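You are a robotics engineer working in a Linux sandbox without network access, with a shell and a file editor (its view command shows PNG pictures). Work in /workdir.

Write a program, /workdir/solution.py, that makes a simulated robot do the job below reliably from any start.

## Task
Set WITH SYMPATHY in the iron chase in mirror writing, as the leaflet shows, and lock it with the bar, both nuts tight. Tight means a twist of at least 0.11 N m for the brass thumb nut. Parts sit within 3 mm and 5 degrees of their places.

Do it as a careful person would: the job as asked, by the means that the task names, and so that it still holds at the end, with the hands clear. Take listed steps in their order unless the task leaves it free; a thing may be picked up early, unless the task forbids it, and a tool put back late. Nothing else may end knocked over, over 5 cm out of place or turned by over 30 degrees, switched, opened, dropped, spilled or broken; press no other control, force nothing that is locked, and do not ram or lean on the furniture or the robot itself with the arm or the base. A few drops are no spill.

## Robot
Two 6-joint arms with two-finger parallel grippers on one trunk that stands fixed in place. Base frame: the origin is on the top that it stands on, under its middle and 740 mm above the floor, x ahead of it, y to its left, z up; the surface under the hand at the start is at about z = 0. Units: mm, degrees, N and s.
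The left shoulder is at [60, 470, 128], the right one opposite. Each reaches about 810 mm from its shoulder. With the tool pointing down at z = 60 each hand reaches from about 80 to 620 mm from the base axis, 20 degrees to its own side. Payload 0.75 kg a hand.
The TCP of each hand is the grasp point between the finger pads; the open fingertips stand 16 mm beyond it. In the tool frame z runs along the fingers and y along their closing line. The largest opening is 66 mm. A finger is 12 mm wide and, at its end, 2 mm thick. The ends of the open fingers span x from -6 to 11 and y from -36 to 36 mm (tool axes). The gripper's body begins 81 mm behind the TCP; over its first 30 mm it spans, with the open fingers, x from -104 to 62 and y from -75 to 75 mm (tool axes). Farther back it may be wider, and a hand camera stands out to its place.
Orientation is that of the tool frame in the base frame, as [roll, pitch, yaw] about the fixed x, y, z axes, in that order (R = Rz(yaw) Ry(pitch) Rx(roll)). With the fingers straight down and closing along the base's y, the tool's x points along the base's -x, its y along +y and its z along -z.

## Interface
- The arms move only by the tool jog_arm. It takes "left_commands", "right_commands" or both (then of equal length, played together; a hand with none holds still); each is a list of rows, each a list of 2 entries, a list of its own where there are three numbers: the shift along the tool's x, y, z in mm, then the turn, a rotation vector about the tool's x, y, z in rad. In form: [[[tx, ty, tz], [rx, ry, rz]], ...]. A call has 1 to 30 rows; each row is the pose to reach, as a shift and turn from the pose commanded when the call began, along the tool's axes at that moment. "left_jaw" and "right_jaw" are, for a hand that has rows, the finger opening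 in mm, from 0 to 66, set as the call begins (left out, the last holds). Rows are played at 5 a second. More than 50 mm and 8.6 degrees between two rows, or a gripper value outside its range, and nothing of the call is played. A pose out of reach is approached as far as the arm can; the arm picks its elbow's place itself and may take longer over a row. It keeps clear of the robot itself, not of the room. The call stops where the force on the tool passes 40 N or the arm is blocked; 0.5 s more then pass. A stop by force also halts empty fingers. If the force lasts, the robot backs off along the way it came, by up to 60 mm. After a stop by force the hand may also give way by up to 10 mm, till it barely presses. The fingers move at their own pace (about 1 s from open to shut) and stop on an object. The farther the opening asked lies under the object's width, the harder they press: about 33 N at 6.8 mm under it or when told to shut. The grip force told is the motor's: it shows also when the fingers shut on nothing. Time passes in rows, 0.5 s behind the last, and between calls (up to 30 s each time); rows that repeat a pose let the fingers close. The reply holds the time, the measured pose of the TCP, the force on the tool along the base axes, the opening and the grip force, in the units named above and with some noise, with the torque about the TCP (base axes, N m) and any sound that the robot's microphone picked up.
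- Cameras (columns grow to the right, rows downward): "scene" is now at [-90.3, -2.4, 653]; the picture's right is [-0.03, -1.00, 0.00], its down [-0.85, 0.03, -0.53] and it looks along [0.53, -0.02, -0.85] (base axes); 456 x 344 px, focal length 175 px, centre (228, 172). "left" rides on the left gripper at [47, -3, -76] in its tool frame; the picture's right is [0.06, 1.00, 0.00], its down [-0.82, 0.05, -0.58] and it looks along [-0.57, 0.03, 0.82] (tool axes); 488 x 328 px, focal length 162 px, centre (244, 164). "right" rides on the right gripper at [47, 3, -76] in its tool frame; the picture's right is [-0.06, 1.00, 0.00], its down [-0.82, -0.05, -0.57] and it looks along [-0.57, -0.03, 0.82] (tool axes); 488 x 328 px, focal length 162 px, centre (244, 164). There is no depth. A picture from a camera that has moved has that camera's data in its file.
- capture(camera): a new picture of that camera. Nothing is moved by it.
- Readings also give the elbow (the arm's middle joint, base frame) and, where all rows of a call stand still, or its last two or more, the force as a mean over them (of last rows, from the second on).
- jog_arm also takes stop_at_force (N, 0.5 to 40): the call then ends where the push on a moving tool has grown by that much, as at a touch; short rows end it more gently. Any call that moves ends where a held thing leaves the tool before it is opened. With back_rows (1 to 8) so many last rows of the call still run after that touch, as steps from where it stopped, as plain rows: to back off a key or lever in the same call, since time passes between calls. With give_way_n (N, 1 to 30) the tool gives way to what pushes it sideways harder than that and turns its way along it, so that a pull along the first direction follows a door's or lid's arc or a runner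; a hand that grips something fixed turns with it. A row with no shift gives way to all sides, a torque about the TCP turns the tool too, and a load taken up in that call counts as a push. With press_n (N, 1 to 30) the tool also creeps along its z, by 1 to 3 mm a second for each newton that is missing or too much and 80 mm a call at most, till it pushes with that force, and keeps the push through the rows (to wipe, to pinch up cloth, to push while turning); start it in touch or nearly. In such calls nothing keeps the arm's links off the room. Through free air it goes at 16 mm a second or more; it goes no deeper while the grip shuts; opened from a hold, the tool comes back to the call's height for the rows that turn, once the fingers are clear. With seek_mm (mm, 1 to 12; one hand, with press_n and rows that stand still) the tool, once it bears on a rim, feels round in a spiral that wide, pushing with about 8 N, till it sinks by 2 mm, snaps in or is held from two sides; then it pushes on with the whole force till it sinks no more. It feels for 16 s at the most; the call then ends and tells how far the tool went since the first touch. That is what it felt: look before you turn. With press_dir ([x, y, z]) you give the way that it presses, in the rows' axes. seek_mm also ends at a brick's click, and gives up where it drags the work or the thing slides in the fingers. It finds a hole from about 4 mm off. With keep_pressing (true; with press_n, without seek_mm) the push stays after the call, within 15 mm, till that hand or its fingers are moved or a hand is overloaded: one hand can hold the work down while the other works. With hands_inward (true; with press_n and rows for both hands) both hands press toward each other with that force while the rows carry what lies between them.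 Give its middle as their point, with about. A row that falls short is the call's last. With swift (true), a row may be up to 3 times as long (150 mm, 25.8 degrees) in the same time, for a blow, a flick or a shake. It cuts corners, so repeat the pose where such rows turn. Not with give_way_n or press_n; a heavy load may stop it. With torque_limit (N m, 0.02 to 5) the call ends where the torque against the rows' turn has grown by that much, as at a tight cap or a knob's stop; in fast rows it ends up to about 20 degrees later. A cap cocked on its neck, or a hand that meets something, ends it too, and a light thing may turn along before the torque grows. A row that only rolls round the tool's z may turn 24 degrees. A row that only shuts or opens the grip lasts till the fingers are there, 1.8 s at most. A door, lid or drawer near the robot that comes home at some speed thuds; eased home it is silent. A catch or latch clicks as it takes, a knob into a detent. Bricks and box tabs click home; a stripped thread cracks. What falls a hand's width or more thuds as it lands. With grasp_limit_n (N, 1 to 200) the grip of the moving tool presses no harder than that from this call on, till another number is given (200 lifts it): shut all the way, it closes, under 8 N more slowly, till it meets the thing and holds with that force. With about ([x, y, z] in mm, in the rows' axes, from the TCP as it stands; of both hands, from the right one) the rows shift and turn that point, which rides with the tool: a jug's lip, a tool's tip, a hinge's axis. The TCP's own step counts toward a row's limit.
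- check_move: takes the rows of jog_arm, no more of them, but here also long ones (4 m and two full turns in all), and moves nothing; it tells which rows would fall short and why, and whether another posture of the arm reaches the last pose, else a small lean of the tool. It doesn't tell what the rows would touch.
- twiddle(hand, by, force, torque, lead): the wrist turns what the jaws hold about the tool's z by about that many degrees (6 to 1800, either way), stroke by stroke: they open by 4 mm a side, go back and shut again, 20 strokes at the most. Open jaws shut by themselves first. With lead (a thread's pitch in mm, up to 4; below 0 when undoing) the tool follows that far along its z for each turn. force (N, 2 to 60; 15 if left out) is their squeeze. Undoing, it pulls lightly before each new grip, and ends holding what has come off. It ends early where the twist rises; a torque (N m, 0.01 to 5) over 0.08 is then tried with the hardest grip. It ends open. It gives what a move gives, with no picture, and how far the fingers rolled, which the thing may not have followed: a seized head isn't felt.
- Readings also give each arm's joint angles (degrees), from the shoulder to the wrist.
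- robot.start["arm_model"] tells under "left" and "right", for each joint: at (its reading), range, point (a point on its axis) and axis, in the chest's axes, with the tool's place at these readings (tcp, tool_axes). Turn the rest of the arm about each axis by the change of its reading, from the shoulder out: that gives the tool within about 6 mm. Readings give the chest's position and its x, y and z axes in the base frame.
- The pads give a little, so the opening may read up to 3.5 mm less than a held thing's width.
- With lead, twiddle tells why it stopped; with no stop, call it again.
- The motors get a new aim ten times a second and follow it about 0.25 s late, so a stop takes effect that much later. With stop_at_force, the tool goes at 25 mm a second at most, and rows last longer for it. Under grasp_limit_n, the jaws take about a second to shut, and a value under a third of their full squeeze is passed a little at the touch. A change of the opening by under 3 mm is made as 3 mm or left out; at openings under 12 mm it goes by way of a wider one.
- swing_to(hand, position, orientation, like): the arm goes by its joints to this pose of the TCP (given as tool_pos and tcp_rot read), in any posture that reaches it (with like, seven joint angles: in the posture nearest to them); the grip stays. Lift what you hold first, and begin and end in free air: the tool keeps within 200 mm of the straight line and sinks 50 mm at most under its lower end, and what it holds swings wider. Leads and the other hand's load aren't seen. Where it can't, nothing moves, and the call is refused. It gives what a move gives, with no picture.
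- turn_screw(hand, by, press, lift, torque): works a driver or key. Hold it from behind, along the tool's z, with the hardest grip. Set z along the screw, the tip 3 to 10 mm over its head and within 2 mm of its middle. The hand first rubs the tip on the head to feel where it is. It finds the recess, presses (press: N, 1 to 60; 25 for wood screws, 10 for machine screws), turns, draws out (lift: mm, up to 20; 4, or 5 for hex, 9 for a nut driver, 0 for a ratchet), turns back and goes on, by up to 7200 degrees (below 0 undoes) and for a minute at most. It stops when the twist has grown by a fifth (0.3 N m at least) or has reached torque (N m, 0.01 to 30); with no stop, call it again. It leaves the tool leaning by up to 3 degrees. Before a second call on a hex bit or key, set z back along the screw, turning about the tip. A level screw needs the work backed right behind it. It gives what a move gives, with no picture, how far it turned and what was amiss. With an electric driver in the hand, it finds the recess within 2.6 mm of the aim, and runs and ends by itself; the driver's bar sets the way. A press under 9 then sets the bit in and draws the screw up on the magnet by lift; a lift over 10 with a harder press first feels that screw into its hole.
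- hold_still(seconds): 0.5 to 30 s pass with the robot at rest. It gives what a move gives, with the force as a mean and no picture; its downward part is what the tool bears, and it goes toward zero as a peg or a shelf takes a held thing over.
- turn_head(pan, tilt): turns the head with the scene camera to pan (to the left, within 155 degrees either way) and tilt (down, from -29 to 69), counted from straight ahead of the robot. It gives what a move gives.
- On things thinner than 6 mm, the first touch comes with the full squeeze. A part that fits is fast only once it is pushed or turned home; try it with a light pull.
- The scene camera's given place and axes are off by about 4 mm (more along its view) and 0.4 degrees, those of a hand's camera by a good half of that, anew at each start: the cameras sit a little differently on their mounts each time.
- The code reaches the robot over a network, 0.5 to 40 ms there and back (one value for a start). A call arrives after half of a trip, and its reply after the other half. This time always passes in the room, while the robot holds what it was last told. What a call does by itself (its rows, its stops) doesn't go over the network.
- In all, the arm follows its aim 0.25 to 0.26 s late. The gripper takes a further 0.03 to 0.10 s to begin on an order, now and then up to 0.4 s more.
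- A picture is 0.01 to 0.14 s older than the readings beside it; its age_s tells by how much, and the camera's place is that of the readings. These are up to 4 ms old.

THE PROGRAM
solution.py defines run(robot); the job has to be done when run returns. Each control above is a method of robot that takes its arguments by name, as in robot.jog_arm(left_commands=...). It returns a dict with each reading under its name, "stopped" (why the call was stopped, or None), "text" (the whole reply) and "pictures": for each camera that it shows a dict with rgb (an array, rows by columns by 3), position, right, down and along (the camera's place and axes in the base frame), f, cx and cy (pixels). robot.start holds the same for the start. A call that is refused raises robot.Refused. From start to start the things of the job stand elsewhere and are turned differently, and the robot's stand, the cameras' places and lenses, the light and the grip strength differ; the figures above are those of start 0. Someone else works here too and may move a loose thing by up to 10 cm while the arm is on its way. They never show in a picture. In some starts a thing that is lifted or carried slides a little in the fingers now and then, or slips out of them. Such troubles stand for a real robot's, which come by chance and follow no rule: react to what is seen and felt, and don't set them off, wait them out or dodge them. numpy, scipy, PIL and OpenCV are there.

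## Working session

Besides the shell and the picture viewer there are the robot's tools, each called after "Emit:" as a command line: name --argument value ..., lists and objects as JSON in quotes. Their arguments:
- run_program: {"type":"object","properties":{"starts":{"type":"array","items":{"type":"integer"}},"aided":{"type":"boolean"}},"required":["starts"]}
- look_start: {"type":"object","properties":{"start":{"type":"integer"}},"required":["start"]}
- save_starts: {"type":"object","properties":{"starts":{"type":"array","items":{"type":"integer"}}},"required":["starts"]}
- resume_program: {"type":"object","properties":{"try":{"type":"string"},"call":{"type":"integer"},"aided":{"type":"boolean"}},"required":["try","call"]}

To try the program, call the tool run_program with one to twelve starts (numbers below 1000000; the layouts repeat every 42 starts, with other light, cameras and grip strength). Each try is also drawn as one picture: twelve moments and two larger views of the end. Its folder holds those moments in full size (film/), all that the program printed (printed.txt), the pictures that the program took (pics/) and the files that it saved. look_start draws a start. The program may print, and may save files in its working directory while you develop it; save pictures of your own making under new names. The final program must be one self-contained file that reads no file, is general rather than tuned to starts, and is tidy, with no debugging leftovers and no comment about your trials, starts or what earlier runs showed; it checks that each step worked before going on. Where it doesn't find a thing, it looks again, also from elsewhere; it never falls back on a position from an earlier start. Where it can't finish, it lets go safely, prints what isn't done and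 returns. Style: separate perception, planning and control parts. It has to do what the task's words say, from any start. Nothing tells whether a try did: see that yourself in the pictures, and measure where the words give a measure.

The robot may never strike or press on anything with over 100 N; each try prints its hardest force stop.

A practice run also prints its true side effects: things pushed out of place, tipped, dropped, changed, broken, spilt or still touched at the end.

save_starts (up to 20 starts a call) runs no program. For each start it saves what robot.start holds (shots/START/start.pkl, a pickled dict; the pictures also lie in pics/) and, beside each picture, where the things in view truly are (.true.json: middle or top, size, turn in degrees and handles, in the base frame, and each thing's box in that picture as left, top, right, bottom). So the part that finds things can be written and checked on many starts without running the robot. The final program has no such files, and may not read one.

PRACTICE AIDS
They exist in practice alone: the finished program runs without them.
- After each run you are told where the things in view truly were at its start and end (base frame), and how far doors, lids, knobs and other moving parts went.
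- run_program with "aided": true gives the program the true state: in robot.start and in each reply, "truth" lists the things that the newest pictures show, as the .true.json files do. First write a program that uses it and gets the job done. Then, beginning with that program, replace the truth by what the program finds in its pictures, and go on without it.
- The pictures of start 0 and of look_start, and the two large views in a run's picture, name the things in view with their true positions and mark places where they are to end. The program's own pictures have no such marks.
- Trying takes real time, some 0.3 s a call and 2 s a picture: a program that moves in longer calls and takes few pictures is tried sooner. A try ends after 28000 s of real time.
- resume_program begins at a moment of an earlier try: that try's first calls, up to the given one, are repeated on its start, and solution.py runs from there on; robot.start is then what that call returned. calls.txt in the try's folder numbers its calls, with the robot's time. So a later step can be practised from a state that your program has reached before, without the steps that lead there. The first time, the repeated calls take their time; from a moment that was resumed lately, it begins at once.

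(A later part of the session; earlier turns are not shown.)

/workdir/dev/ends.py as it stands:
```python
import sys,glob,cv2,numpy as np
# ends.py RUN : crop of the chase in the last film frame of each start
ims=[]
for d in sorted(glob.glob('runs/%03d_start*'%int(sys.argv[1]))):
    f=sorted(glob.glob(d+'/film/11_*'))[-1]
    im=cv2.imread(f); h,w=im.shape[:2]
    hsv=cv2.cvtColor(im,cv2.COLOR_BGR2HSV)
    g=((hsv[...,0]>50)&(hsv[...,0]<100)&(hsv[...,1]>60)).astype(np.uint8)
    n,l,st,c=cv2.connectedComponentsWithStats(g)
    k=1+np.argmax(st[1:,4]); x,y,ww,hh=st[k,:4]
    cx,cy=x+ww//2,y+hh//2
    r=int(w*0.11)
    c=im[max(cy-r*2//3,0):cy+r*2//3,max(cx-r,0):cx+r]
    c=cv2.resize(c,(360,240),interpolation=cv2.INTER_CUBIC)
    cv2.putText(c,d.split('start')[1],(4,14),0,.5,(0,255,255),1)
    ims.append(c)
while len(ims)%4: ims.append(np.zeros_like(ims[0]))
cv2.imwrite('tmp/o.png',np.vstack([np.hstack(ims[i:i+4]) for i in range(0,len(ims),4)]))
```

View /workdir/tmp/o.png

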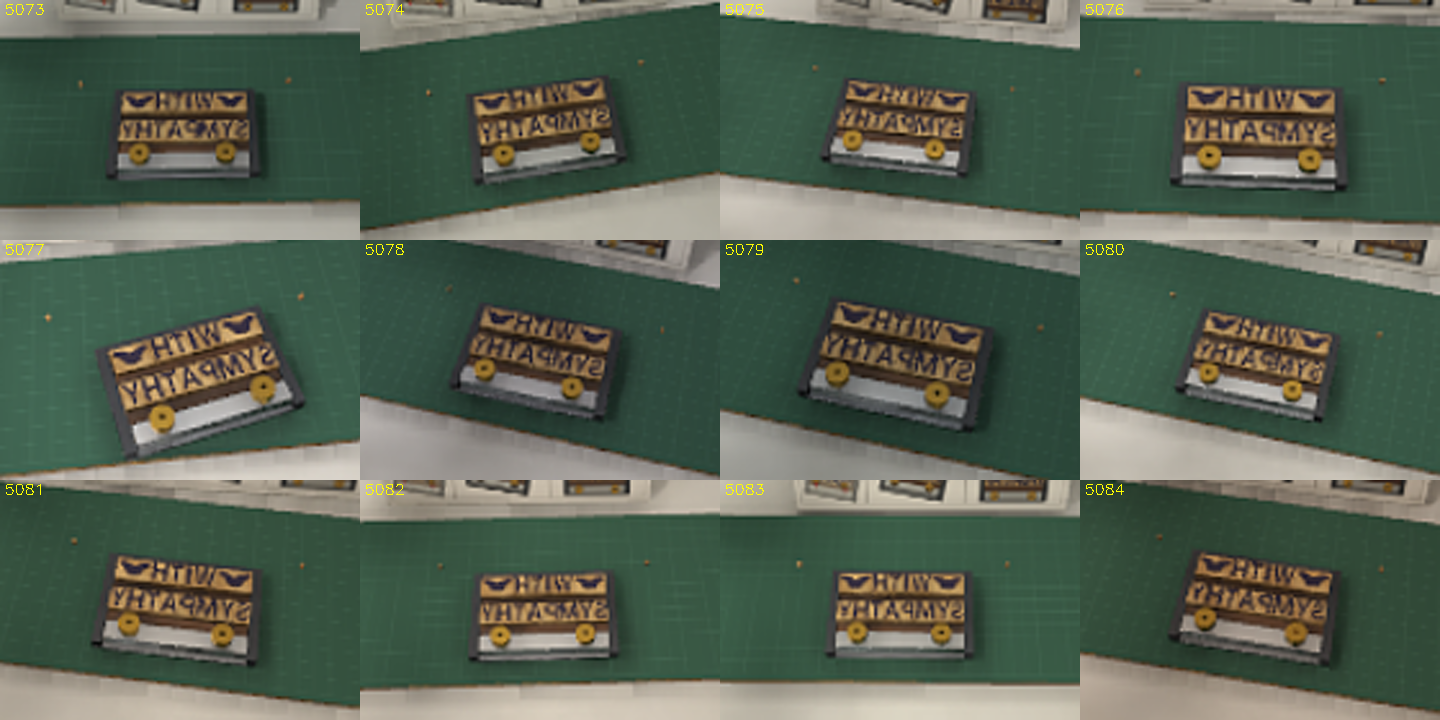

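Emit:
run_program --starts '[5100,5101,5102,5103,5104,5105,5106,5107,5108,5109,5110,5111]'

```text
start 5100: the program ran to its end; ended at 1208 s after 1106 calls; force stops 0; side effects: none; picture: runs/065_start5100/film.png
truly, at the start (base frame, mm): iron chase middle [298.0, 235.0, 26.0], turned -90.0 degrees; butterfly block middle [177.0, -15.0, 12.0], turned 101.0 degrees; letter w block middle [202.0, 536.0, 23.0], turned 121.0 degrees; letter i block middle [468.0, 34.0, 23.0], turned -61.0 degrees; letter t block middle [423.0, 374.0, 23.0], turned 131.0 degrees; letter h block middle [162.0, 79.0, 12.0], turned -82.0 degrees; butterfly block middle [254.0, 596.0, 23.0], turned 127.0 degrees; letter s block middle [426.0, 494.0, 23.0], turned 81.0 degrees; letter y block middle [382.0, -157.0, 23.0], turned 91.0 degrees; letter m block middle [360.0, 473.0, 23.0], turned -40.0 degrees; letter p block middle [171.0, 151.0, 12.0], turned -30.0 degrees; letter a block middle [188.0, 592.0, 18.0], turned 124.0 degrees; letter t block middle [389.0, -27.0, 23.0], turned 116.0 degrees; letter h block middle [348.0, 379.0, 23.0], turned -155.0 degrees; letter y block middle [203.0, -157.0, 23.0], turned 82.0 degrees; spacing strip middle [438.0, 593.0, 18.0], turned -148.0 degrees
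truly, at the end (base frame, mm): iron chase middle [298.0, 234.0, 26.0], turned -90.0 degrees; butterfly block middle [335.0, 170.0, 29.0], turned -90.0 degrees; letter w block middle [335.0, 207.0, 29.0], turned -90.0 degrees; letter i block middle [335.0, 227.0, 29.0], turned -90.0 degrees; letter t block middle [336.0, 243.0, 29.0], turned -90.0 degrees; letter h block middle [292.0, 287.0, 29.0], turned -90.0 degrees; butterfly block middle [336.0, 297.0, 29.0], turned -90.0 degrees; letter s block middle [291.0, 157.0, 29.0], turned -90.0 degrees; letter y block middle [291.0, 176.0, 29.0], turned -90.0 degrees; letter m block middle [291.0, 200.0, 29.0], turned -90.0 degrees; letter p block middle [291.0, 224.0, 29.0], turned -90.0 degrees; letter a block middle [292.0, 245.0, 29.0], turned -90.0 degrees; letter t block middle [292.0, 266.0, 29.0], turned -90.0 degrees; letter h block middle [336.0, 263.0, 29.0], turned -90.0 degrees; letter y block middle [292.0, 308.0, 29.0], turned -90.0 degrees; spacing strip middle [313.0, 233.0, 24.0], turned -90.0 degrees
Trying again: left arm stopped in row 3 (left hand): the held thing left the tool.
Trying again: the T met something on its way.
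Trying again: the fingers did not get round a part.
A nut is tightened to 0.24 N m.
A nut is tightened to 0.26 N m.
Set and locked.

start 5101: the program ran to its end; ended at 1059 s after 1022 calls; force stops 0; side effects: none; picture: runs/065_start5101/film.png
truly, at the start (base frame, mm): iron chase middle [298.0, 235.0, 26.0], turned -90.0 degrees; butterfly block middle [254.0, -64.0, 23.0], turned 103.0 degrees; letter w block middle [189.0, 498.0, 19.0], turned -48.0 degrees; letter i block middle [441.0, 193.0, 23.0], turned -96.0 degrees; letter t block middle [429.0, 501.0, 23.0], turned 140.0 degrees; letter h block middle [170.0, -133.0, 12.0], turned 150.0 degrees; butterfly block middle [148.0, 610.0, 12.0], turned 54.0 degrees; letter s block middle [180.0, 290.0, 9.0], turned 177.0 degrees; letter y block middle [429.0, -114.0, 23.0], turned -49.0 degrees; letter m block middle [398.0, 352.0, 23.0], turned -2.0 degrees; letter p block middle [164.0, 103.0, 12.0], turned -108.0 degrees; letter a block middle [283.0, 605.0, 23.0], turned 71.0 degrees; letter t block middle [320.0, -3.0, 23.0], turned -126.0 degrees; letter h block middle [269.0, 434.0, 23.0], turned -176.0 degrees; letter y block middle [230.0, -178.0, 18.0], turned 139.0 degrees; spacing strip middle [433.0, 600.0, 18.0], turned 11.0 degrees
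truly, at the end (base frame, mm): iron chase middle [298.0, 235.0, 26.0], turned -90.0 degrees; butterfly block middle [336.0, 170.0, 29.0], turned -90.0 degrees; letter w block middle [336.0, 207.0, 29.0], turned -90.0 degrees; letter i block middle [336.0, 228.0, 29.0], turned -90.0 degrees; letter t block middle [336.0, 243.0, 29.0], turned -90.0 degrees; letter h block middle [292.0, 287.0, 29.0], turned -90.0 degrees; butterfly block middle [336.0, 297.0, 29.0], turned -90.0 degrees; letter s block middle [292.0, 157.0, 29.0], turned -90.0 degrees; letter y block middle [292.0, 177.0, 29.0], turned -90.0 degrees; letter m block middle [292.0, 201.0, 29.0], turned -90.0 degrees; letter p block middle [292.0, 224.0, 29.0], turned -90.0 degrees; letter a block middle [292.0, 246.0, 29.0], turned -90.0 degrees; letter t block middle [292.0, 267.0, 29.0], turned -90.0 degrees; letter h block middle [336.0, 264.0, 29.0], turned -90.0 degrees; letter y block middle [292.0, 309.0, 29.0], turned -90.0 degrees; spacing strip middle [314.0, 234.0, 24.0], turned 90.0 degrees
Trying again: left arm stopped in row 7 (left hand): the force on the tool changed by as much as was asked.
Trying again: the strip does not lie flat in the chase.
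A nut is tightened to 0.29 N m.
A nut is tightened to 0.28 N m.
Set and locked.

start 5102: the program ran to its end; ended at 971 s after 867 calls; force stops 0; side effects: none; picture: runs/065_start5102/film.png
truly, at the start (base frame, mm): iron chase middle [297.0, 35.0, 26.0], turned -90.0 degrees; butterfly block middle [178.0, -113.0, 17.0], turned -45.0 degrees; letter w block middle [166.0, 325.0, 15.0], turned -18.0 degrees; letter i block middle [448.0, -99.0, 23.0], turned -37.0 degrees; letter t block middle [321.0, 178.0, 23.0], turned 4.0 degrees; letter h block middle [165.0, -208.0, 12.0], turned 61.0 degrees; butterfly block middle [278.0, 386.0, 23.0], turned -171.0 degrees; letter s block middle [317.0, 306.0, 23.0], turned 43.0 degrees; letter y block middle [319.0, -347.0, 23.0], turned -81.0 degrees; letter m block middle [370.0, 237.0, 23.0], turned 16.0 degrees; letter p block middle [161.0, 26.0, 12.0], turned 154.0 degrees; letter a block middle [183.0, 455.0, 12.0], turned 8.0 degrees; letter t block middle [416.0, -235.0, 23.0], turned -123.0 degrees; letter h block middle [215.0, 193.0, 23.0], turned -54.0 degrees; letter y block middle [226.0, -341.0, 23.0], turned -153.0 degrees; spacing strip middle [473.0, 296.0, 18.0], turned 8.0 degrees
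truly, at the end (base frame, mm): iron chase middle [297.0, 35.0, 26.0], turned -90.0 degrees; butterfly block middle [335.0, 97.0, 29.0], turned -90.0 degrees; letter w block middle [335.0, 7.0, 29.0], turned -90.0 degrees; letter i block middle [335.0, 28.0, 29.0], turned 90.0 degrees; letter t block middle [335.0, 43.0, 29.0], turned -90.0 degrees; letter h block middle [291.0, 88.0, 29.0], turned -90.0 degrees; butterfly block middle [335.0, -29.0, 29.0], turned -90.0 degrees; letter s block middle [291.0, -43.0, 29.0], turned -90.0 degrees; letter y block middle [291.0, -23.0, 29.0], turned -90.0 degrees; letter m block middle [291.0, 1.0, 29.0], turned -90.0 degrees; letter p block middle [291.0, 25.0, 29.0], turned -90.0 degrees; letter a block middle [291.0, 46.0, 29.0], turned -90.0 degrees; letter t block middle [291.0, 67.0, 29.0], turned -90.0 degrees; letter h block middle [335.0, 64.0, 29.0], turned -90.0 degrees; letter y block middle [291.0, 109.0, 29.0], turned -90.0 degrees; spacing strip middle [313.0, 34.0, 24.0], turned 90.0 degrees
Trying again: the butterfly was not where it had been seen.
Trying again: the W was not where it had been seen.
A nut is tightened to 0.26 N m.
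A nut is tightened to 0.29 N m.
Set and locked.

start 5103: the program ran to its end; ended at 1141 s after 1000 calls; force stops 0; side effects: none; picture: runs/065_start5103/film.png
truly, at the start (base frame, mm): iron chase middle [298.0, 135.0, 26.0], turned -90.0 degrees; butterfly block middle [173.0, 140.0, 12.0], turned -92.0 degrees; letter w block middle [202.0, 425.0, 23.0], turned -108.0 degrees; letter i block middle [464.0, 199.0, 23.0], turned -51.0 degrees; letter t block middle [171.0, 248.0, 15.0], turned 89.0 degrees; letter h block middle [156.0, -254.0, 12.0], turned 69.0 degrees; butterfly block middle [242.0, 501.0, 23.0], turned -123.0 degrees; letter s block middle [289.0, 305.0, 23.0], turned 3.0 degrees; letter y block middle [463.0, -95.0, 23.0], turned 16.0 degrees; letter m block middle [290.0, 404.0, 23.0], turned 6.0 degrees; letter p block middle [224.0, -251.0, 23.0], turned 86.0 degrees; letter a block middle [181.0, 521.0, 16.0], turned 78.0 degrees; letter t block middle [438.0, -163.0, 23.0], turned -65.0 degrees; letter h block middle [245.0, 357.0, 23.0], turned -82.0 degrees; letter y block middle [182.0, -155.0, 12.0], turned -27.0 degrees; spacing strip middle [452.0, 476.0, 18.0], turned 165.0 degrees
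truly, at the end (base frame, mm): iron chase middle [298.0, 134.0, 26.0], turned -90.0 degrees; butterfly block middle [336.0, 197.0, 29.0], turned -90.0 degrees; letter w block middle [335.0, 107.0, 29.0], turned -90.0 degrees; letter i block middle [336.0, 127.0, 29.0], turned 90.0 degrees; letter t block middle [291.0, 167.0, 29.0], turned -90.0 degrees; letter h block middle [292.0, 188.0, 29.0], turned -90.0 degrees; butterfly block middle [335.0, 70.0, 29.0], turned -90.0 degrees; letter s block middle [291.0, 57.0, 29.0], turned -90.0 degrees; letter y block middle [292.0, 209.0, 29.0], turned -90.0 degrees; letter m block middle [291.0, 100.0, 29.0], turned -90.0 degrees; letter p block middle [291.0, 124.0, 29.0], turned -91.0 degrees; letter a block middle [291.0, 146.0, 29.0], turned -91.0 degrees; letter t block middle [336.0, 143.0, 29.0], turned -90.0 degrees; letter h block middle [336.0, 163.0, 29.0], turned -90.0 degrees; letter y block middle [291.0, 76.0, 29.0], turned -90.0 degrees; spacing strip middle [313.0, 133.0, 24.0], turned -90.0 degrees
Trying again: the bar does not go down.
A nut is tightened to 0.25 N m.
A nut is tightened to 0.24 N m.
Set and locked.

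start 5104: the program ran to its end; ended at 871 s after 700 calls; force stops 0; side effects: none; picture: runs/065_start5104/film.png
truly, at the start (base frame, mm): iron chase middle [298.0, 235.0, 26.0], turned -90.0 degrees; butterfly block middle [206.0, -29.0, 23.0], turned 137.0 degrees; letter w block middle [318.0, 651.0, 17.0], turned 0.0 degrees; letter i block middle [285.0, 76.0, 23.0], turned 15.0 degrees; letter t block middle [337.0, 430.0, 23.0], turned 169.0 degrees; letter h block middle [176.0, 169.0, 12.0], turned 168.0 degrees; butterfly block middle [184.0, 659.0, 12.0], turned -116.0 degrees; letter s block middle [380.0, 438.0, 23.0], turned 168.0 degrees; letter y block middle [427.0, -9.0, 23.0], turned -51.0 degrees; letter m block middle [313.0, 504.0, 23.0], turned -109.0 degrees; letter p block middle [218.0, 69.0, 23.0], turned 37.0 degrees; letter a block middle [228.0, 604.0, 23.0], turned -1.0 degrees; letter t block middle [436.0, -75.0, 23.0], turned -147.0 degrees; letter h block middle [214.0, 430.0, 23.0], turned -43.0 degrees; letter y block middle [156.0, 43.0, 12.0], turned -82.0 degrees; spacing strip middle [432.0, 517.0, 18.0], turned -25.0 degrees
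truly, at the end (base frame, mm): iron chase middle [297.0, 235.0, 26.0], turned -90.0 degrees; butterfly block middle [335.0, 298.0, 29.0], turned -90.0 degrees; letter w block middle [335.0, 208.0, 29.0], turned -90.0 degrees; letter i block middle [335.0, 228.0, 29.0], turned 90.0 degrees; letter t block middle [335.0, 244.0, 29.0], turned -90.0 degrees; letter h block middle [335.0, 264.0, 29.0], turned -90.0 degrees; butterfly block middle [334.0, 171.0, 29.0], turned -90.0 degrees; letter s block middle [290.0, 158.0, 29.0], turned -90.0 degrees; letter y block middle [291.0, 177.0, 29.0], turned -90.0 degrees; letter m block middle [291.0, 201.0, 29.0], turned -90.0 degrees; letter p block middle [291.0, 225.0, 29.0], turned -90.0 degrees; letter a block middle [291.0, 246.0, 29.0], turned -90.0 degrees; letter t block middle [291.0, 267.0, 29.0], turned -90.0 degrees; letter h block middle [291.0, 288.0, 29.0], turned -90.0 degrees; letter y block middle [291.0, 309.0, 29.0], turned -90.0 degrees; spacing strip middle [313.0, 234.0, 24.0], turned 90.0 degrees
A nut is tightened to 0.26 N m.
A nut is tightened to 0.27 N m.
Set and locked.

start 5105: the program ran to its end; ended at 1041 s after 850 calls; force stops 0; side effects: none; picture: runs/065_start5105/film.png
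truly, at the start (base frame, mm): iron chase middle [297.0, 35.0, 26.0], turned -90.0 degrees; butterfly block middle [214.0, -201.0, 23.0], turned -86.0 degrees; letter w block middle [343.0, 456.0, 16.0], turned -110.0 degrees; letter i block middle [450.0, 43.0, 23.0], turned 3.0 degrees; letter t block middle [271.0, 185.0, 23.0], turned 177.0 degrees; letter h block middle [170.0, -150.0, 11.0], turned -77.0 degrees; butterfly block middle [307.0, 366.0, 23.0], turned -138.0 degrees; letter s block middle [220.0, 286.0, 23.0], turned -4.0 degrees; letter y block middle [332.0, -332.0, 23.0], turned 104.0 degrees; letter m block middle [351.0, 233.0, 23.0], turned 4.0 degrees; letter p block middle [145.0, -298.0, 12.0], turned 52.0 degrees; letter a block middle [147.0, 356.0, 12.0], turned 162.0 degrees; letter t block middle [466.0, -208.0, 23.0], turned -34.0 degrees; letter h block middle [372.0, 167.0, 23.0], turned 86.0 degrees; letter y block middle [201.0, -347.0, 23.0], turned 149.0 degrees; spacing strip middle [440.0, 400.0, 18.0], turned -128.0 degrees
truly, at the end (base frame, mm): iron chase middle [298.0, 35.0, 26.0], turned -90.0 degrees; butterfly block middle [335.0, -29.0, 29.0], turned -90.0 degrees; letter w block middle [335.0, 8.0, 29.0], turned -90.0 degrees; letter i block middle [335.0, 28.0, 29.0], turned -90.0 degrees; letter t block middle [335.0, 44.0, 29.0], turned -90.0 degrees; letter h block middle [291.0, 88.0, 29.0], turned -90.0 degrees; butterfly block middle [335.0, 98.0, 29.0], turned -90.0 degrees; letter s block middle [291.0, -42.0, 29.0], turned -90.0 degrees; letter y block middle [291.0, -23.0, 29.0], turned -90.0 degrees; letter m block middle [291.0, 1.0, 29.0], turned -90.0 degrees; letter p block middle [291.0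, 25.0, 29.0], turned -90.0 degrees; letter a block middle [291.0, 46.0, 29.0], turned -90.0 degrees; letter t block middle [291.0, 67.0, 29.0], turned -90.0 degrees; letter h block middle [335.0, 64.0, 29.0], turned -90.0 degrees; letter y block middle [291.0, 110.0, 29.0], turned -90.0 degrees; spacing strip middle [313.0, 34.0, 24.0], turned -90.0 degrees
Trying again: the P met something on its way.
A nut is tightened to 0.25 N m.
A nut is tightened to 0.29 N m.
Set and locked.

start 5106: the program ran to its end; ended at 1014 s after 913 calls; force stops 0; side effects: none; picture: runs/065_start5106/film.png
truly, at the start (base frame, mm): iron chase middle [298.0, 135.0, 26.0], turned -90.0 degrees; butterfly block middle [168.0, 80.0, 12.0], turned 107.0 degrees; letter w block middle [319.0, 463.0, 23.0], turned 160.0 degrees; letter i block middle [388.0, -4.0, 23.0], turned 123.0 degrees; letter t block middle [320.0, 365.0, 23.0], turned 25.0 degrees; letter h block middle [277.0, -251.0, 23.0], turned -90.0 degrees; butterfly block middle [204.0, 562.0, 12.0], turned 109.0 degrees; letter s block middle [213.0, 286.0, 23.0], turned -44.0 degrees; letter y block middle [365.0, -282.0, 17.0], turned 164.0 degrees; letter m block middle [226.0, 339.0, 23.0], turned -177.0 degrees; letter p block middle [172.0, -39.0, 12.0], turned 62.0 degrees; letter a block middle [261.0, 519.0, 23.0], turned -66.0 degrees; letter t block middle [349.0, -196.0, 23.0], turned -101.0 degrees; letter h block middle [436.0, 313.0, 23.0], turned 96.0 degrees; letter y block middle [179.0, -217.0, 12.0], turned 53.0 degrees; spacing strip middle [423.0, 444.0, 18.0], turned -137.0 degrees
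truly, at the end (base frame, mm): iron chase middle [297.0, 135.0, 26.0], turned -91.0 degrees; butterfly block middle [334.0, 71.0, 29.0], turned -91.0 degrees; letter w block middle [334.0, 107.0, 29.0], turned -91.0 degrees; letter i block middle [335.0, 128.0, 29.0], turned 89.0 degrees; letter t block middle [335.0, 143.0, 29.0], turned -91.0 degrees; letter h block middle [291.0, 188.0, 29.0], turned -91.0 degrees; butterfly block middle [335.0, 198.0, 29.0], turned -91.0 degrees; letter s block middle [290.0, 58.0, 29.0], turned -91.0 degrees; letter y block middle [291.0, 211.0, 29.0], turned -91.0 degrees; letter m block middle [290.0, 101.0, 29.0], turned -91.0 degrees; letter p block middle [291.0, 125.0, 29.0], turned -91.0 degrees; letter a block middle [291.0, 147.0, 29.0], turned -91.0 degrees; letter t block middle [291.0, 168.0, 29.0], turned -91.0 degrees; letter h block middle [335.0, 164.0, 29.0], turned -91.0 degrees; letter y block middle [290.0, 77.0, 29.0], turned -91.0 degrees; spacing strip middle [313.0, 134.0, 24.0], turned -91.0 degrees
Trying again: left arm stopped in row 6 (left hand): the held thing left the tool.
Trying again: left arm stopped in row 6 (left hand): the held thing left the tool.
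A nut is tightened to 0.27 N m.
A nut is tightened to 0.26 N m.
Set and locked.

start 5107: the program ran to its end; ended at 876 s after 679 calls; force stops 0; side effects: none; picture: runs/065_start5107/film.png
truly, at the start (base frame, mm): iron chase middle [288.0, 34.0, 26.0], turned 90.0 degrees; butterfly block middle [178.0, -181.0, 12.0], turned 84.0 degrees; letter w block middle [146.0, 333.0, 12.0], turned 123.0 degrees; letter i block middle [416.0, -162.0, 23.0], turned 176.0 degrees; letter t block middle [426.0, 234.0, 23.0], turned 14.0 degrees; letter h block middle [232.0, -354.0, 23.0], turned 57.0 degrees; butterfly block middle [302.0, 353.0, 23.0], turned -2.0 degrees; letter s block middle [249.0, 173.0, 23.0], turned 104.0 degrees; letter y block middle [454.0, -212.0, 23.0], turned -12.0 degrees; letter m block middle [246.0, 290.0, 23.0], turned 7.0 degrees; letter p block middle [162.0, -36.0, 12.0], turned 150.0 degrees; letter a block middle [242.0, 425.0, 23.0], turned -103.0 degrees; letter t block middle [346.0, -250.0, 23.0], turned 85.0 degrees; letter h block middle [205.0, 231.0, 23.0], turned -52.0 degrees; letter y block middle [172.0, -254.0, 12.0], turned 6.0 degrees; spacing strip middle [397.0, 375.0, 18.0], turned -88.0 degrees
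truly, at the end (base frame, mm): iron chase middle [287.0, 35.0, 26.0], turned 91.0 degrees; butterfly block middle [251.0, -29.0, 29.0], turned 91.0 degrees; letter w block middle [249.0, 62.0, 29.0], turned 91.0 degrees; letter i block middle [250.0, 41.0, 29.0], turned -89.0 degrees; letter t block middle [250.0, 26.0, 29.0], turned 91.0 degrees; letter h block middle [295.0, -18.0, 29.0], turned 91.0 degrees; butterfly block middle [249.0, 98.0, 29.0], turned 91.0 degrees; letter s block middle [292.0, 113.0, 29.0], turned 91.0 degrees; letter y block middle [293.0, 93.0, 29.0], turned 91.0 degrees; letter m block middle [293.0, 69.0, 29.0], turned 91.0 degrees; letter p block middle [294.0, 46.0, 29.0], turned 91.0 degrees; letter a block middle [294.0, 23.0, 29.0], turned 91.0 degrees; letter t block middle [294.0, 2.0, 29.0], turned 91.0 degrees; letter h block middle [250.0, 5.0, 29.0], turned 91.0 degrees; letter y block middle [295.0, -40.0, 29.0], turned 91.0 degrees; spacing strip middle [272.0, 35.0, 24.0], turned 91.0 degrees
A nut is tightened to 0.23 N m.
A nut is tightened to 0.23 N m.
Set and locked.

start 5108: the program ran to its end; ended at 1013 s after 873 calls; force stops 0; side effects: none; picture: runs/065_start5108/film.png
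truly, at the start (base frame, mm): iron chase middle [298.0, 235.0, 26.0], turned -90.0 degrees; butterfly block middle [186.0, 137.0, 19.0], turned -124.0 degrees; letter w block middle [271.0, 521.0, 23.0], turned 139.0 degrees; letter i block middle [431.0, 37.0, 23.0], turned 124.0 degrees; letter t block middle [314.0, 468.0, 23.0], turned 159.0 degrees; letter h block middle [151.0, -32.0, 12.0], turned 28.0 degrees; butterfly block middle [286.0, 662.0, 12.0], turned 76.0 degrees; letter s block middle [377.0, 408.0, 23.0], turned 61.0 degrees; letter y block middle [406.0, -153.0, 23.0], turned 137.0 degrees; letter m block middle [213.0, 491.0, 23.0], turned -109.0 degrees; letter p block middle [164.0, -119.0, 12.0], turned -29.0 degrees; letter a block middle [178.0, 591.0, 12.0], turned 139.0 degrees; letter t block middle [301.0, -38.0, 23.0], turned 25.0 degrees; letter h block middle [434.0, 427.0, 23.0], turned -53.0 degrees; letter y block middle [279.0, -134.0, 23.0], turned 63.0 degrees; spacing strip middle [421.0, 605.0, 18.0], turned -40.0 degrees
truly, at the end (base frame, mm): iron chase middle [298.0, 235.0, 26.0], turned -90.0 degrees; butterfly block middle [335.0, 297.0, 29.0], turned -90.0 degrees; letter w block middle [335.0, 207.0, 29.0], turned -90.0 degrees; letter i block middle [335.0, 228.0, 29.0], turned 90.0 degrees; letter t block middle [335.0, 243.0, 29.0], turned -90.0 degrees; letter h block middle [291.0, 287.0, 29.0], turned -90.0 degrees; butterfly block middle [335.0, 171.0, 29.0], turned -90.0 degrees; letter s block middle [291.0, 157.0, 29.0], turned -90.0 degrees; letter y block middle [292.0, 309.0, 29.0], turned -90.0 degrees; letter m block middle [291.0, 201.0, 29.0], turned -90.0 degrees; letter p block middle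 [291.0, 224.0, 29.0], turned -90.0 degrees; letter a block middle [291.0, 246.0, 29.0], turned -90.0 degrees; letter t block middle [291.0, 267.0, 29.0], turned -90.0 degrees; letter h block middle [335.0, 264.0, 29.0], turned -90.0 degrees; letter y block middle [291.0, 177.0, 29.0], turned -90.0 degrees; spacing strip middle [313.0, 234.0, 24.0], turned 90.0 degrees
Trying again: the S was not where it had been seen.
Trying again: the fingers did not get round a part.
A nut is tightened to 0.25 N m.
A nut is tightened to 0.25 N m.
Set and locked.

start 5109: the program ran to its end; ended at 1050 s after 938 calls; force stops 0; side effects: none; picture: runs/065_start5109/film.png
truly, at the start (base frame, mm): iron chase middle [298.0, 35.0, 26.0], turned -90.0 degrees; butterfly block middle [182.0, -129.0, 18.0], turned -170.0 degrees; letter w block middle [283.0, 324.0, 23.0], turned 111.0 degrees; letter i block middle [459.0, -86.0, 23.0], turned -147.0 degrees; letter t block middle [438.0, 306.0, 23.0], turned -123.0 degrees; letter h block middle [149.0, -324.0, 12.0], turned 177.0 degrees; butterfly block middle [169.0, 378.0, 12.0], turned -87.0 degrees; letter s block middle [375.0, 175.0, 23.0], turned -102.0 degrees; letter y block middle [299.0, -317.0, 23.0], turned -51.0 degrees; letter m block middle [295.0, 245.0, 23.0], turned -105.0 degrees; letter p block middle [188.0, -393.0, 10.0], turned 121.0 degrees; letter a block middle [268.0, 448.0, 18.0], turned 50.0 degrees; letter t block middle [458.0, -218.0, 23.0], turned 5.0 degrees; letter h block middle [216.0, 274.0, 23.0], turned 1.0 degrees; letter y block middle [148.0, -199.0, 12.0], turned 104.0 degrees; spacing strip middle [385.0, 325.0, 18.0], turned -90.0 degrees
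truly, at the end (base frame, mm): iron chase middle [298.0, 35.0, 26.0], turned -90.0 degrees; butterfly block middle [335.0, -29.0, 29.0], turned -90.0 degrees; letter w block middle [335.0, 8.0, 29.0], turned -90.0 degrees; letter i block middle [335.0, 28.0, 29.0], turned -90.0 degrees; letter t block middle [335.0, 44.0, 29.0], turned -90.0 degrees; letter h block middle [291.0, 88.0, 29.0], turned -90.0 degrees; butterfly block middle [335.0, 98.0, 29.0], turned -90.0 degrees; letter s block middle [291.0, -42.0, 29.0], turned -90.0 degrees; letter y block middle [291.0, -23.0, 29.0], turned -90.0 degrees; letter m block middle [291.0, 1.0, 29.0], turned -90.0 degrees; letter p block middle [291.0, 25.0, 29.0], turned -90.0 degrees; letter a block middle [291.0, 46.0, 29.0], turned -90.0 degrees; letter t block middle [291.0, 67.0, 29.0], turned -90.0 degrees; letter h block middle [335.0, 64.0, 29.0], turned -90.0 degrees; letter y block middle [291.0, 110.0, 29.0], turned -90.0 degrees; spacing strip middle [313.0, 34.0, 24.0], turned 90.0 degrees
Trying again: the butterfly was not where it had been seen.
Trying again: left arm stopped in row 6 (left hand): the held thing left the tool.
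A nut is tightened to 0.24 N m.
A nut is tightened to 0.23 N m.
Set and locked.

start 5110: the program ran to its end; ended at 921 s after 868 calls; force stops 0; side effects: none; picture: runs/065_start5110/film.png
truly, at the start (base frame, mm): iron chase middle [297.0, 135.0, 26.0], turned -90.0 degrees; butterfly block middle [215.0, -226.0, 23.0], turned 1.0 degrees; letter w block middle [245.0, 424.0, 23.0], turned -91.0 degrees; letter i block middle [292.0, -46.0, 23.0], turned 72.0 degrees; letter t block middle [355.0, 365.0, 23.0], turned -167.0 degrees; letter h block middle [230.0, -91.0, 23.0], turned -89.0 degrees; butterfly block middle [265.0, 550.0, 17.0], turned -177.0 degrees; letter s block middle [263.0, 317.0, 23.0], turned 110.0 degrees; letter y block middle [434.0, -182.0, 23.0], turned 124.0 degrees; letter m block middle [433.0, 295.0, 23.0], turned -161.0 degrees; letter p block middle [154.0, 101.0, 12.0], turned 113.0 degrees; letter a block middle [197.0, 546.0, 12.0], turned 107.0 degrees; letter t block middle [315.0, -87.0, 23.0], turned -89.0 degrees; letter h block middle [255.0, 379.0, 23.0], turned 6.0 degrees; letter y block middle [147.0, 41.0, 12.0], turned -144.0 degrees; spacing strip middle [392.0, 459.0, 18.0], turned -163.0 degrees
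truly, at the end (base frame, mm): iron chase middle [298.0, 135.0, 26.0], turned -90.0 degrees; butterfly block middle [335.0, 198.0, 29.0], turned -90.0 degrees; letter w block middle [335.0, 107.0, 29.0], turned -90.0 degrees; letter i block middle [335.0, 128.0, 29.0], turned 90.0 degrees; letter t block middle [335.0, 143.0, 29.0], turned -90.0 degrees; letter h block middle [291.0, 188.0, 29.0], turned -90.0 degrees; butterfly block middle [335.0, 71.0, 29.0], turned -90.0 degrees; letter s block middle [291.0, 57.0, 29.0], turned -90.0 degrees; letter y block middle [291.0, 210.0, 29.0], turned -90.0 degrees; letter m block middle [291.0, 101.0, 29.0], turned -90.0 degrees; letter p block middle [291.0, 125.0, 29.0], turned -90.0 degrees; letter a block middle [291.0, 147.0, 29.0], turned -90.0 degrees; letter t block middle [291.0, 168.0, 29.0], turned -90.0 degrees; letter h block middle [335.0, 164.0, 29.0], turned -90.0 degrees; letter y block middle [291.0, 77.0, 29.0], turned -90.0 degrees; spacing strip middle [313.0, 134.0, 24.0], turned -90.0 degrees
Trying again: the Y was not where it had been seen.
A nut is tightened to 0.26 N m.
A nut is tightened to 0.27 N m.
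Set and locked.

start 5111: the program ran to its end; ended at 1047 s after 815 calls; force stops 0; side effects: none; picture: runs/065_start5111/film.png
truly, at the start (base frame, mm): iron chase middle [298.0, -65.0, 26.0], turned -90.0 degrees; butterfly block middle [147.0, -176.0, 12.0], turned -43.0 degrees; letter w block middle [168.0, 219.0, 12.0], turned -123.0 degrees; letter i block middle [441.0, -255.0, 23.0], turned 44.0 degrees; letter t block middle [395.0, 115.0, 23.0], turned 57.0 degrees; letter h block middle [170.0, -329.0, 12.0], turned -152.0 degrees; butterfly block middle [281.0, 326.0, 23.0], turned -96.0 degrees; letter s block middle [426.0, 174.0, 23.0], turned 123.0 degrees; letter y block middle [316.0, -378.0, 23.0], turned -80.0 degrees; letter m block middle [347.0, 171.0, 23.0], turned -173.0 degrees; letter p block middle [182.0, -52.0, 12.0], turned 152.0 degrees; letter a block middle [232.0, 247.0, 23.0], turned -107.0 degrees; letter t block middle [315.0, -287.0, 23.0], turned -89.0 degrees; letter h block middle [214.0, 165.0, 23.0], turned -174.0 degrees; letter y block middle [155.0, -238.0, 12.0], turned -150.0 degrees; spacing strip middle [465.0, 258.0, 18.0], turned -10.0 degrees
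truly, at the end (base frame, mm): iron chase middle [297.0, -65.0, 26.0], turned -90.0 degrees; butterfly block middle [335.0, -129.0, 29.0], turned -90.0 degrees; letter w block middle [335.0, -92.0, 29.0], turned -90.0 degrees; letter i block middle [335.0, -72.0, 29.0], turned -90.0 degrees; letter t block middle [291.0, -33.0, 29.0], turned -90.0 degrees; letter h block middle [291.0, -12.0, 29.0], turned -90.0 degrees; butterfly block middle [335.0, -2.0, 29.0], turned -90.0 degrees; letter s block middle [291.0, -142.0, 29.0], turned -90.0 degrees; letter y block middle [291.0, -123.0, 29.0], turned -90.0 degrees; letter m block middle [291.0, -99.0, 29.0], turned -90.0 degrees; letter p block middle [291.0, -75.0, 29.0], turned -90.0 degrees; letter a block middle [291.0, -54.0, 29.0], turned -90.0 degrees; letter t block middle [335.0, -56.0, 29.0], turned -90.0 degrees; letter h block middle [335.0, -36.0, 29.0], turned -90.0 degrees; letter y block middle [291.0, 10.0, 29.0], turned -90.0 degrees; spacing strip middle [269.0, -65.0, 24.0], turned 90.0 degrees
A nut is tightened to 0.29 N m.
A nut is tightened to 0.25 N m.
Set and locked.
```

```bash
cd /workdir; python3 dev/ends.py 65; for d in runs/064_* runs/065_*; do sed "s/^/${d##*start} /" $d/printed.txt; done > tmp/all.txt; grep Trying tmp/all.txt | cut -d' ' -f4- | sed -E 's/(left|right) arm stopped in row [0-9]+ \((left|right) hand\): //; s/^the [A-Za-z]+ (was not|met|has turned)/the X \1/' | sort | uniq -c | sort -rn; grep "left the tool" tmp/all.txt | cut -d' ' -f1 | uniq -c; grep tightened tmp/all.txt | awk '{print $7}' | sort | sed -n '1p;$p;$='; grep -c "Set and locked" tmp/all.txt; md5sum solution.py; grep -nE "open\(|pickle|truth|#dev" solution.py | head
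```

```text
      9 the X was not where it had been seen.
      7 the held thing left the tool.
      3 the X met something on its way.
      2 the fingers did not get round a part.
      2 the bar does not go down.
      2 the X has turned in the fingers.
      1 the strip does not lie flat in the chase.
      1 the force on the tool changed by as much as was asked.
      1 the bar would not go on.
      1 5073
      1 5077
      1 5082
      1 5100
      2 5106
      1 5109
0.23
0.32
48
24
c9258f16a32acd7925a109cc565a2202  solution.py
```

View /workdir/tmp/o.png

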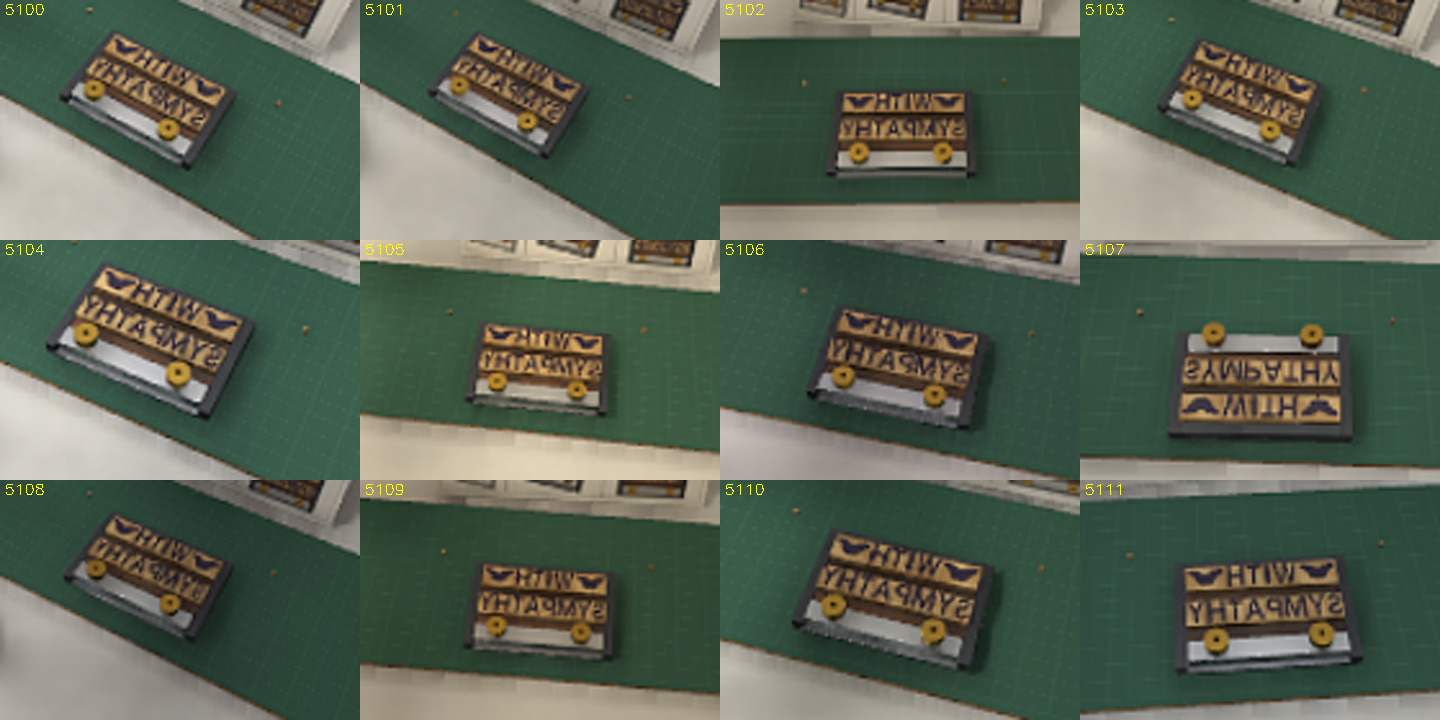

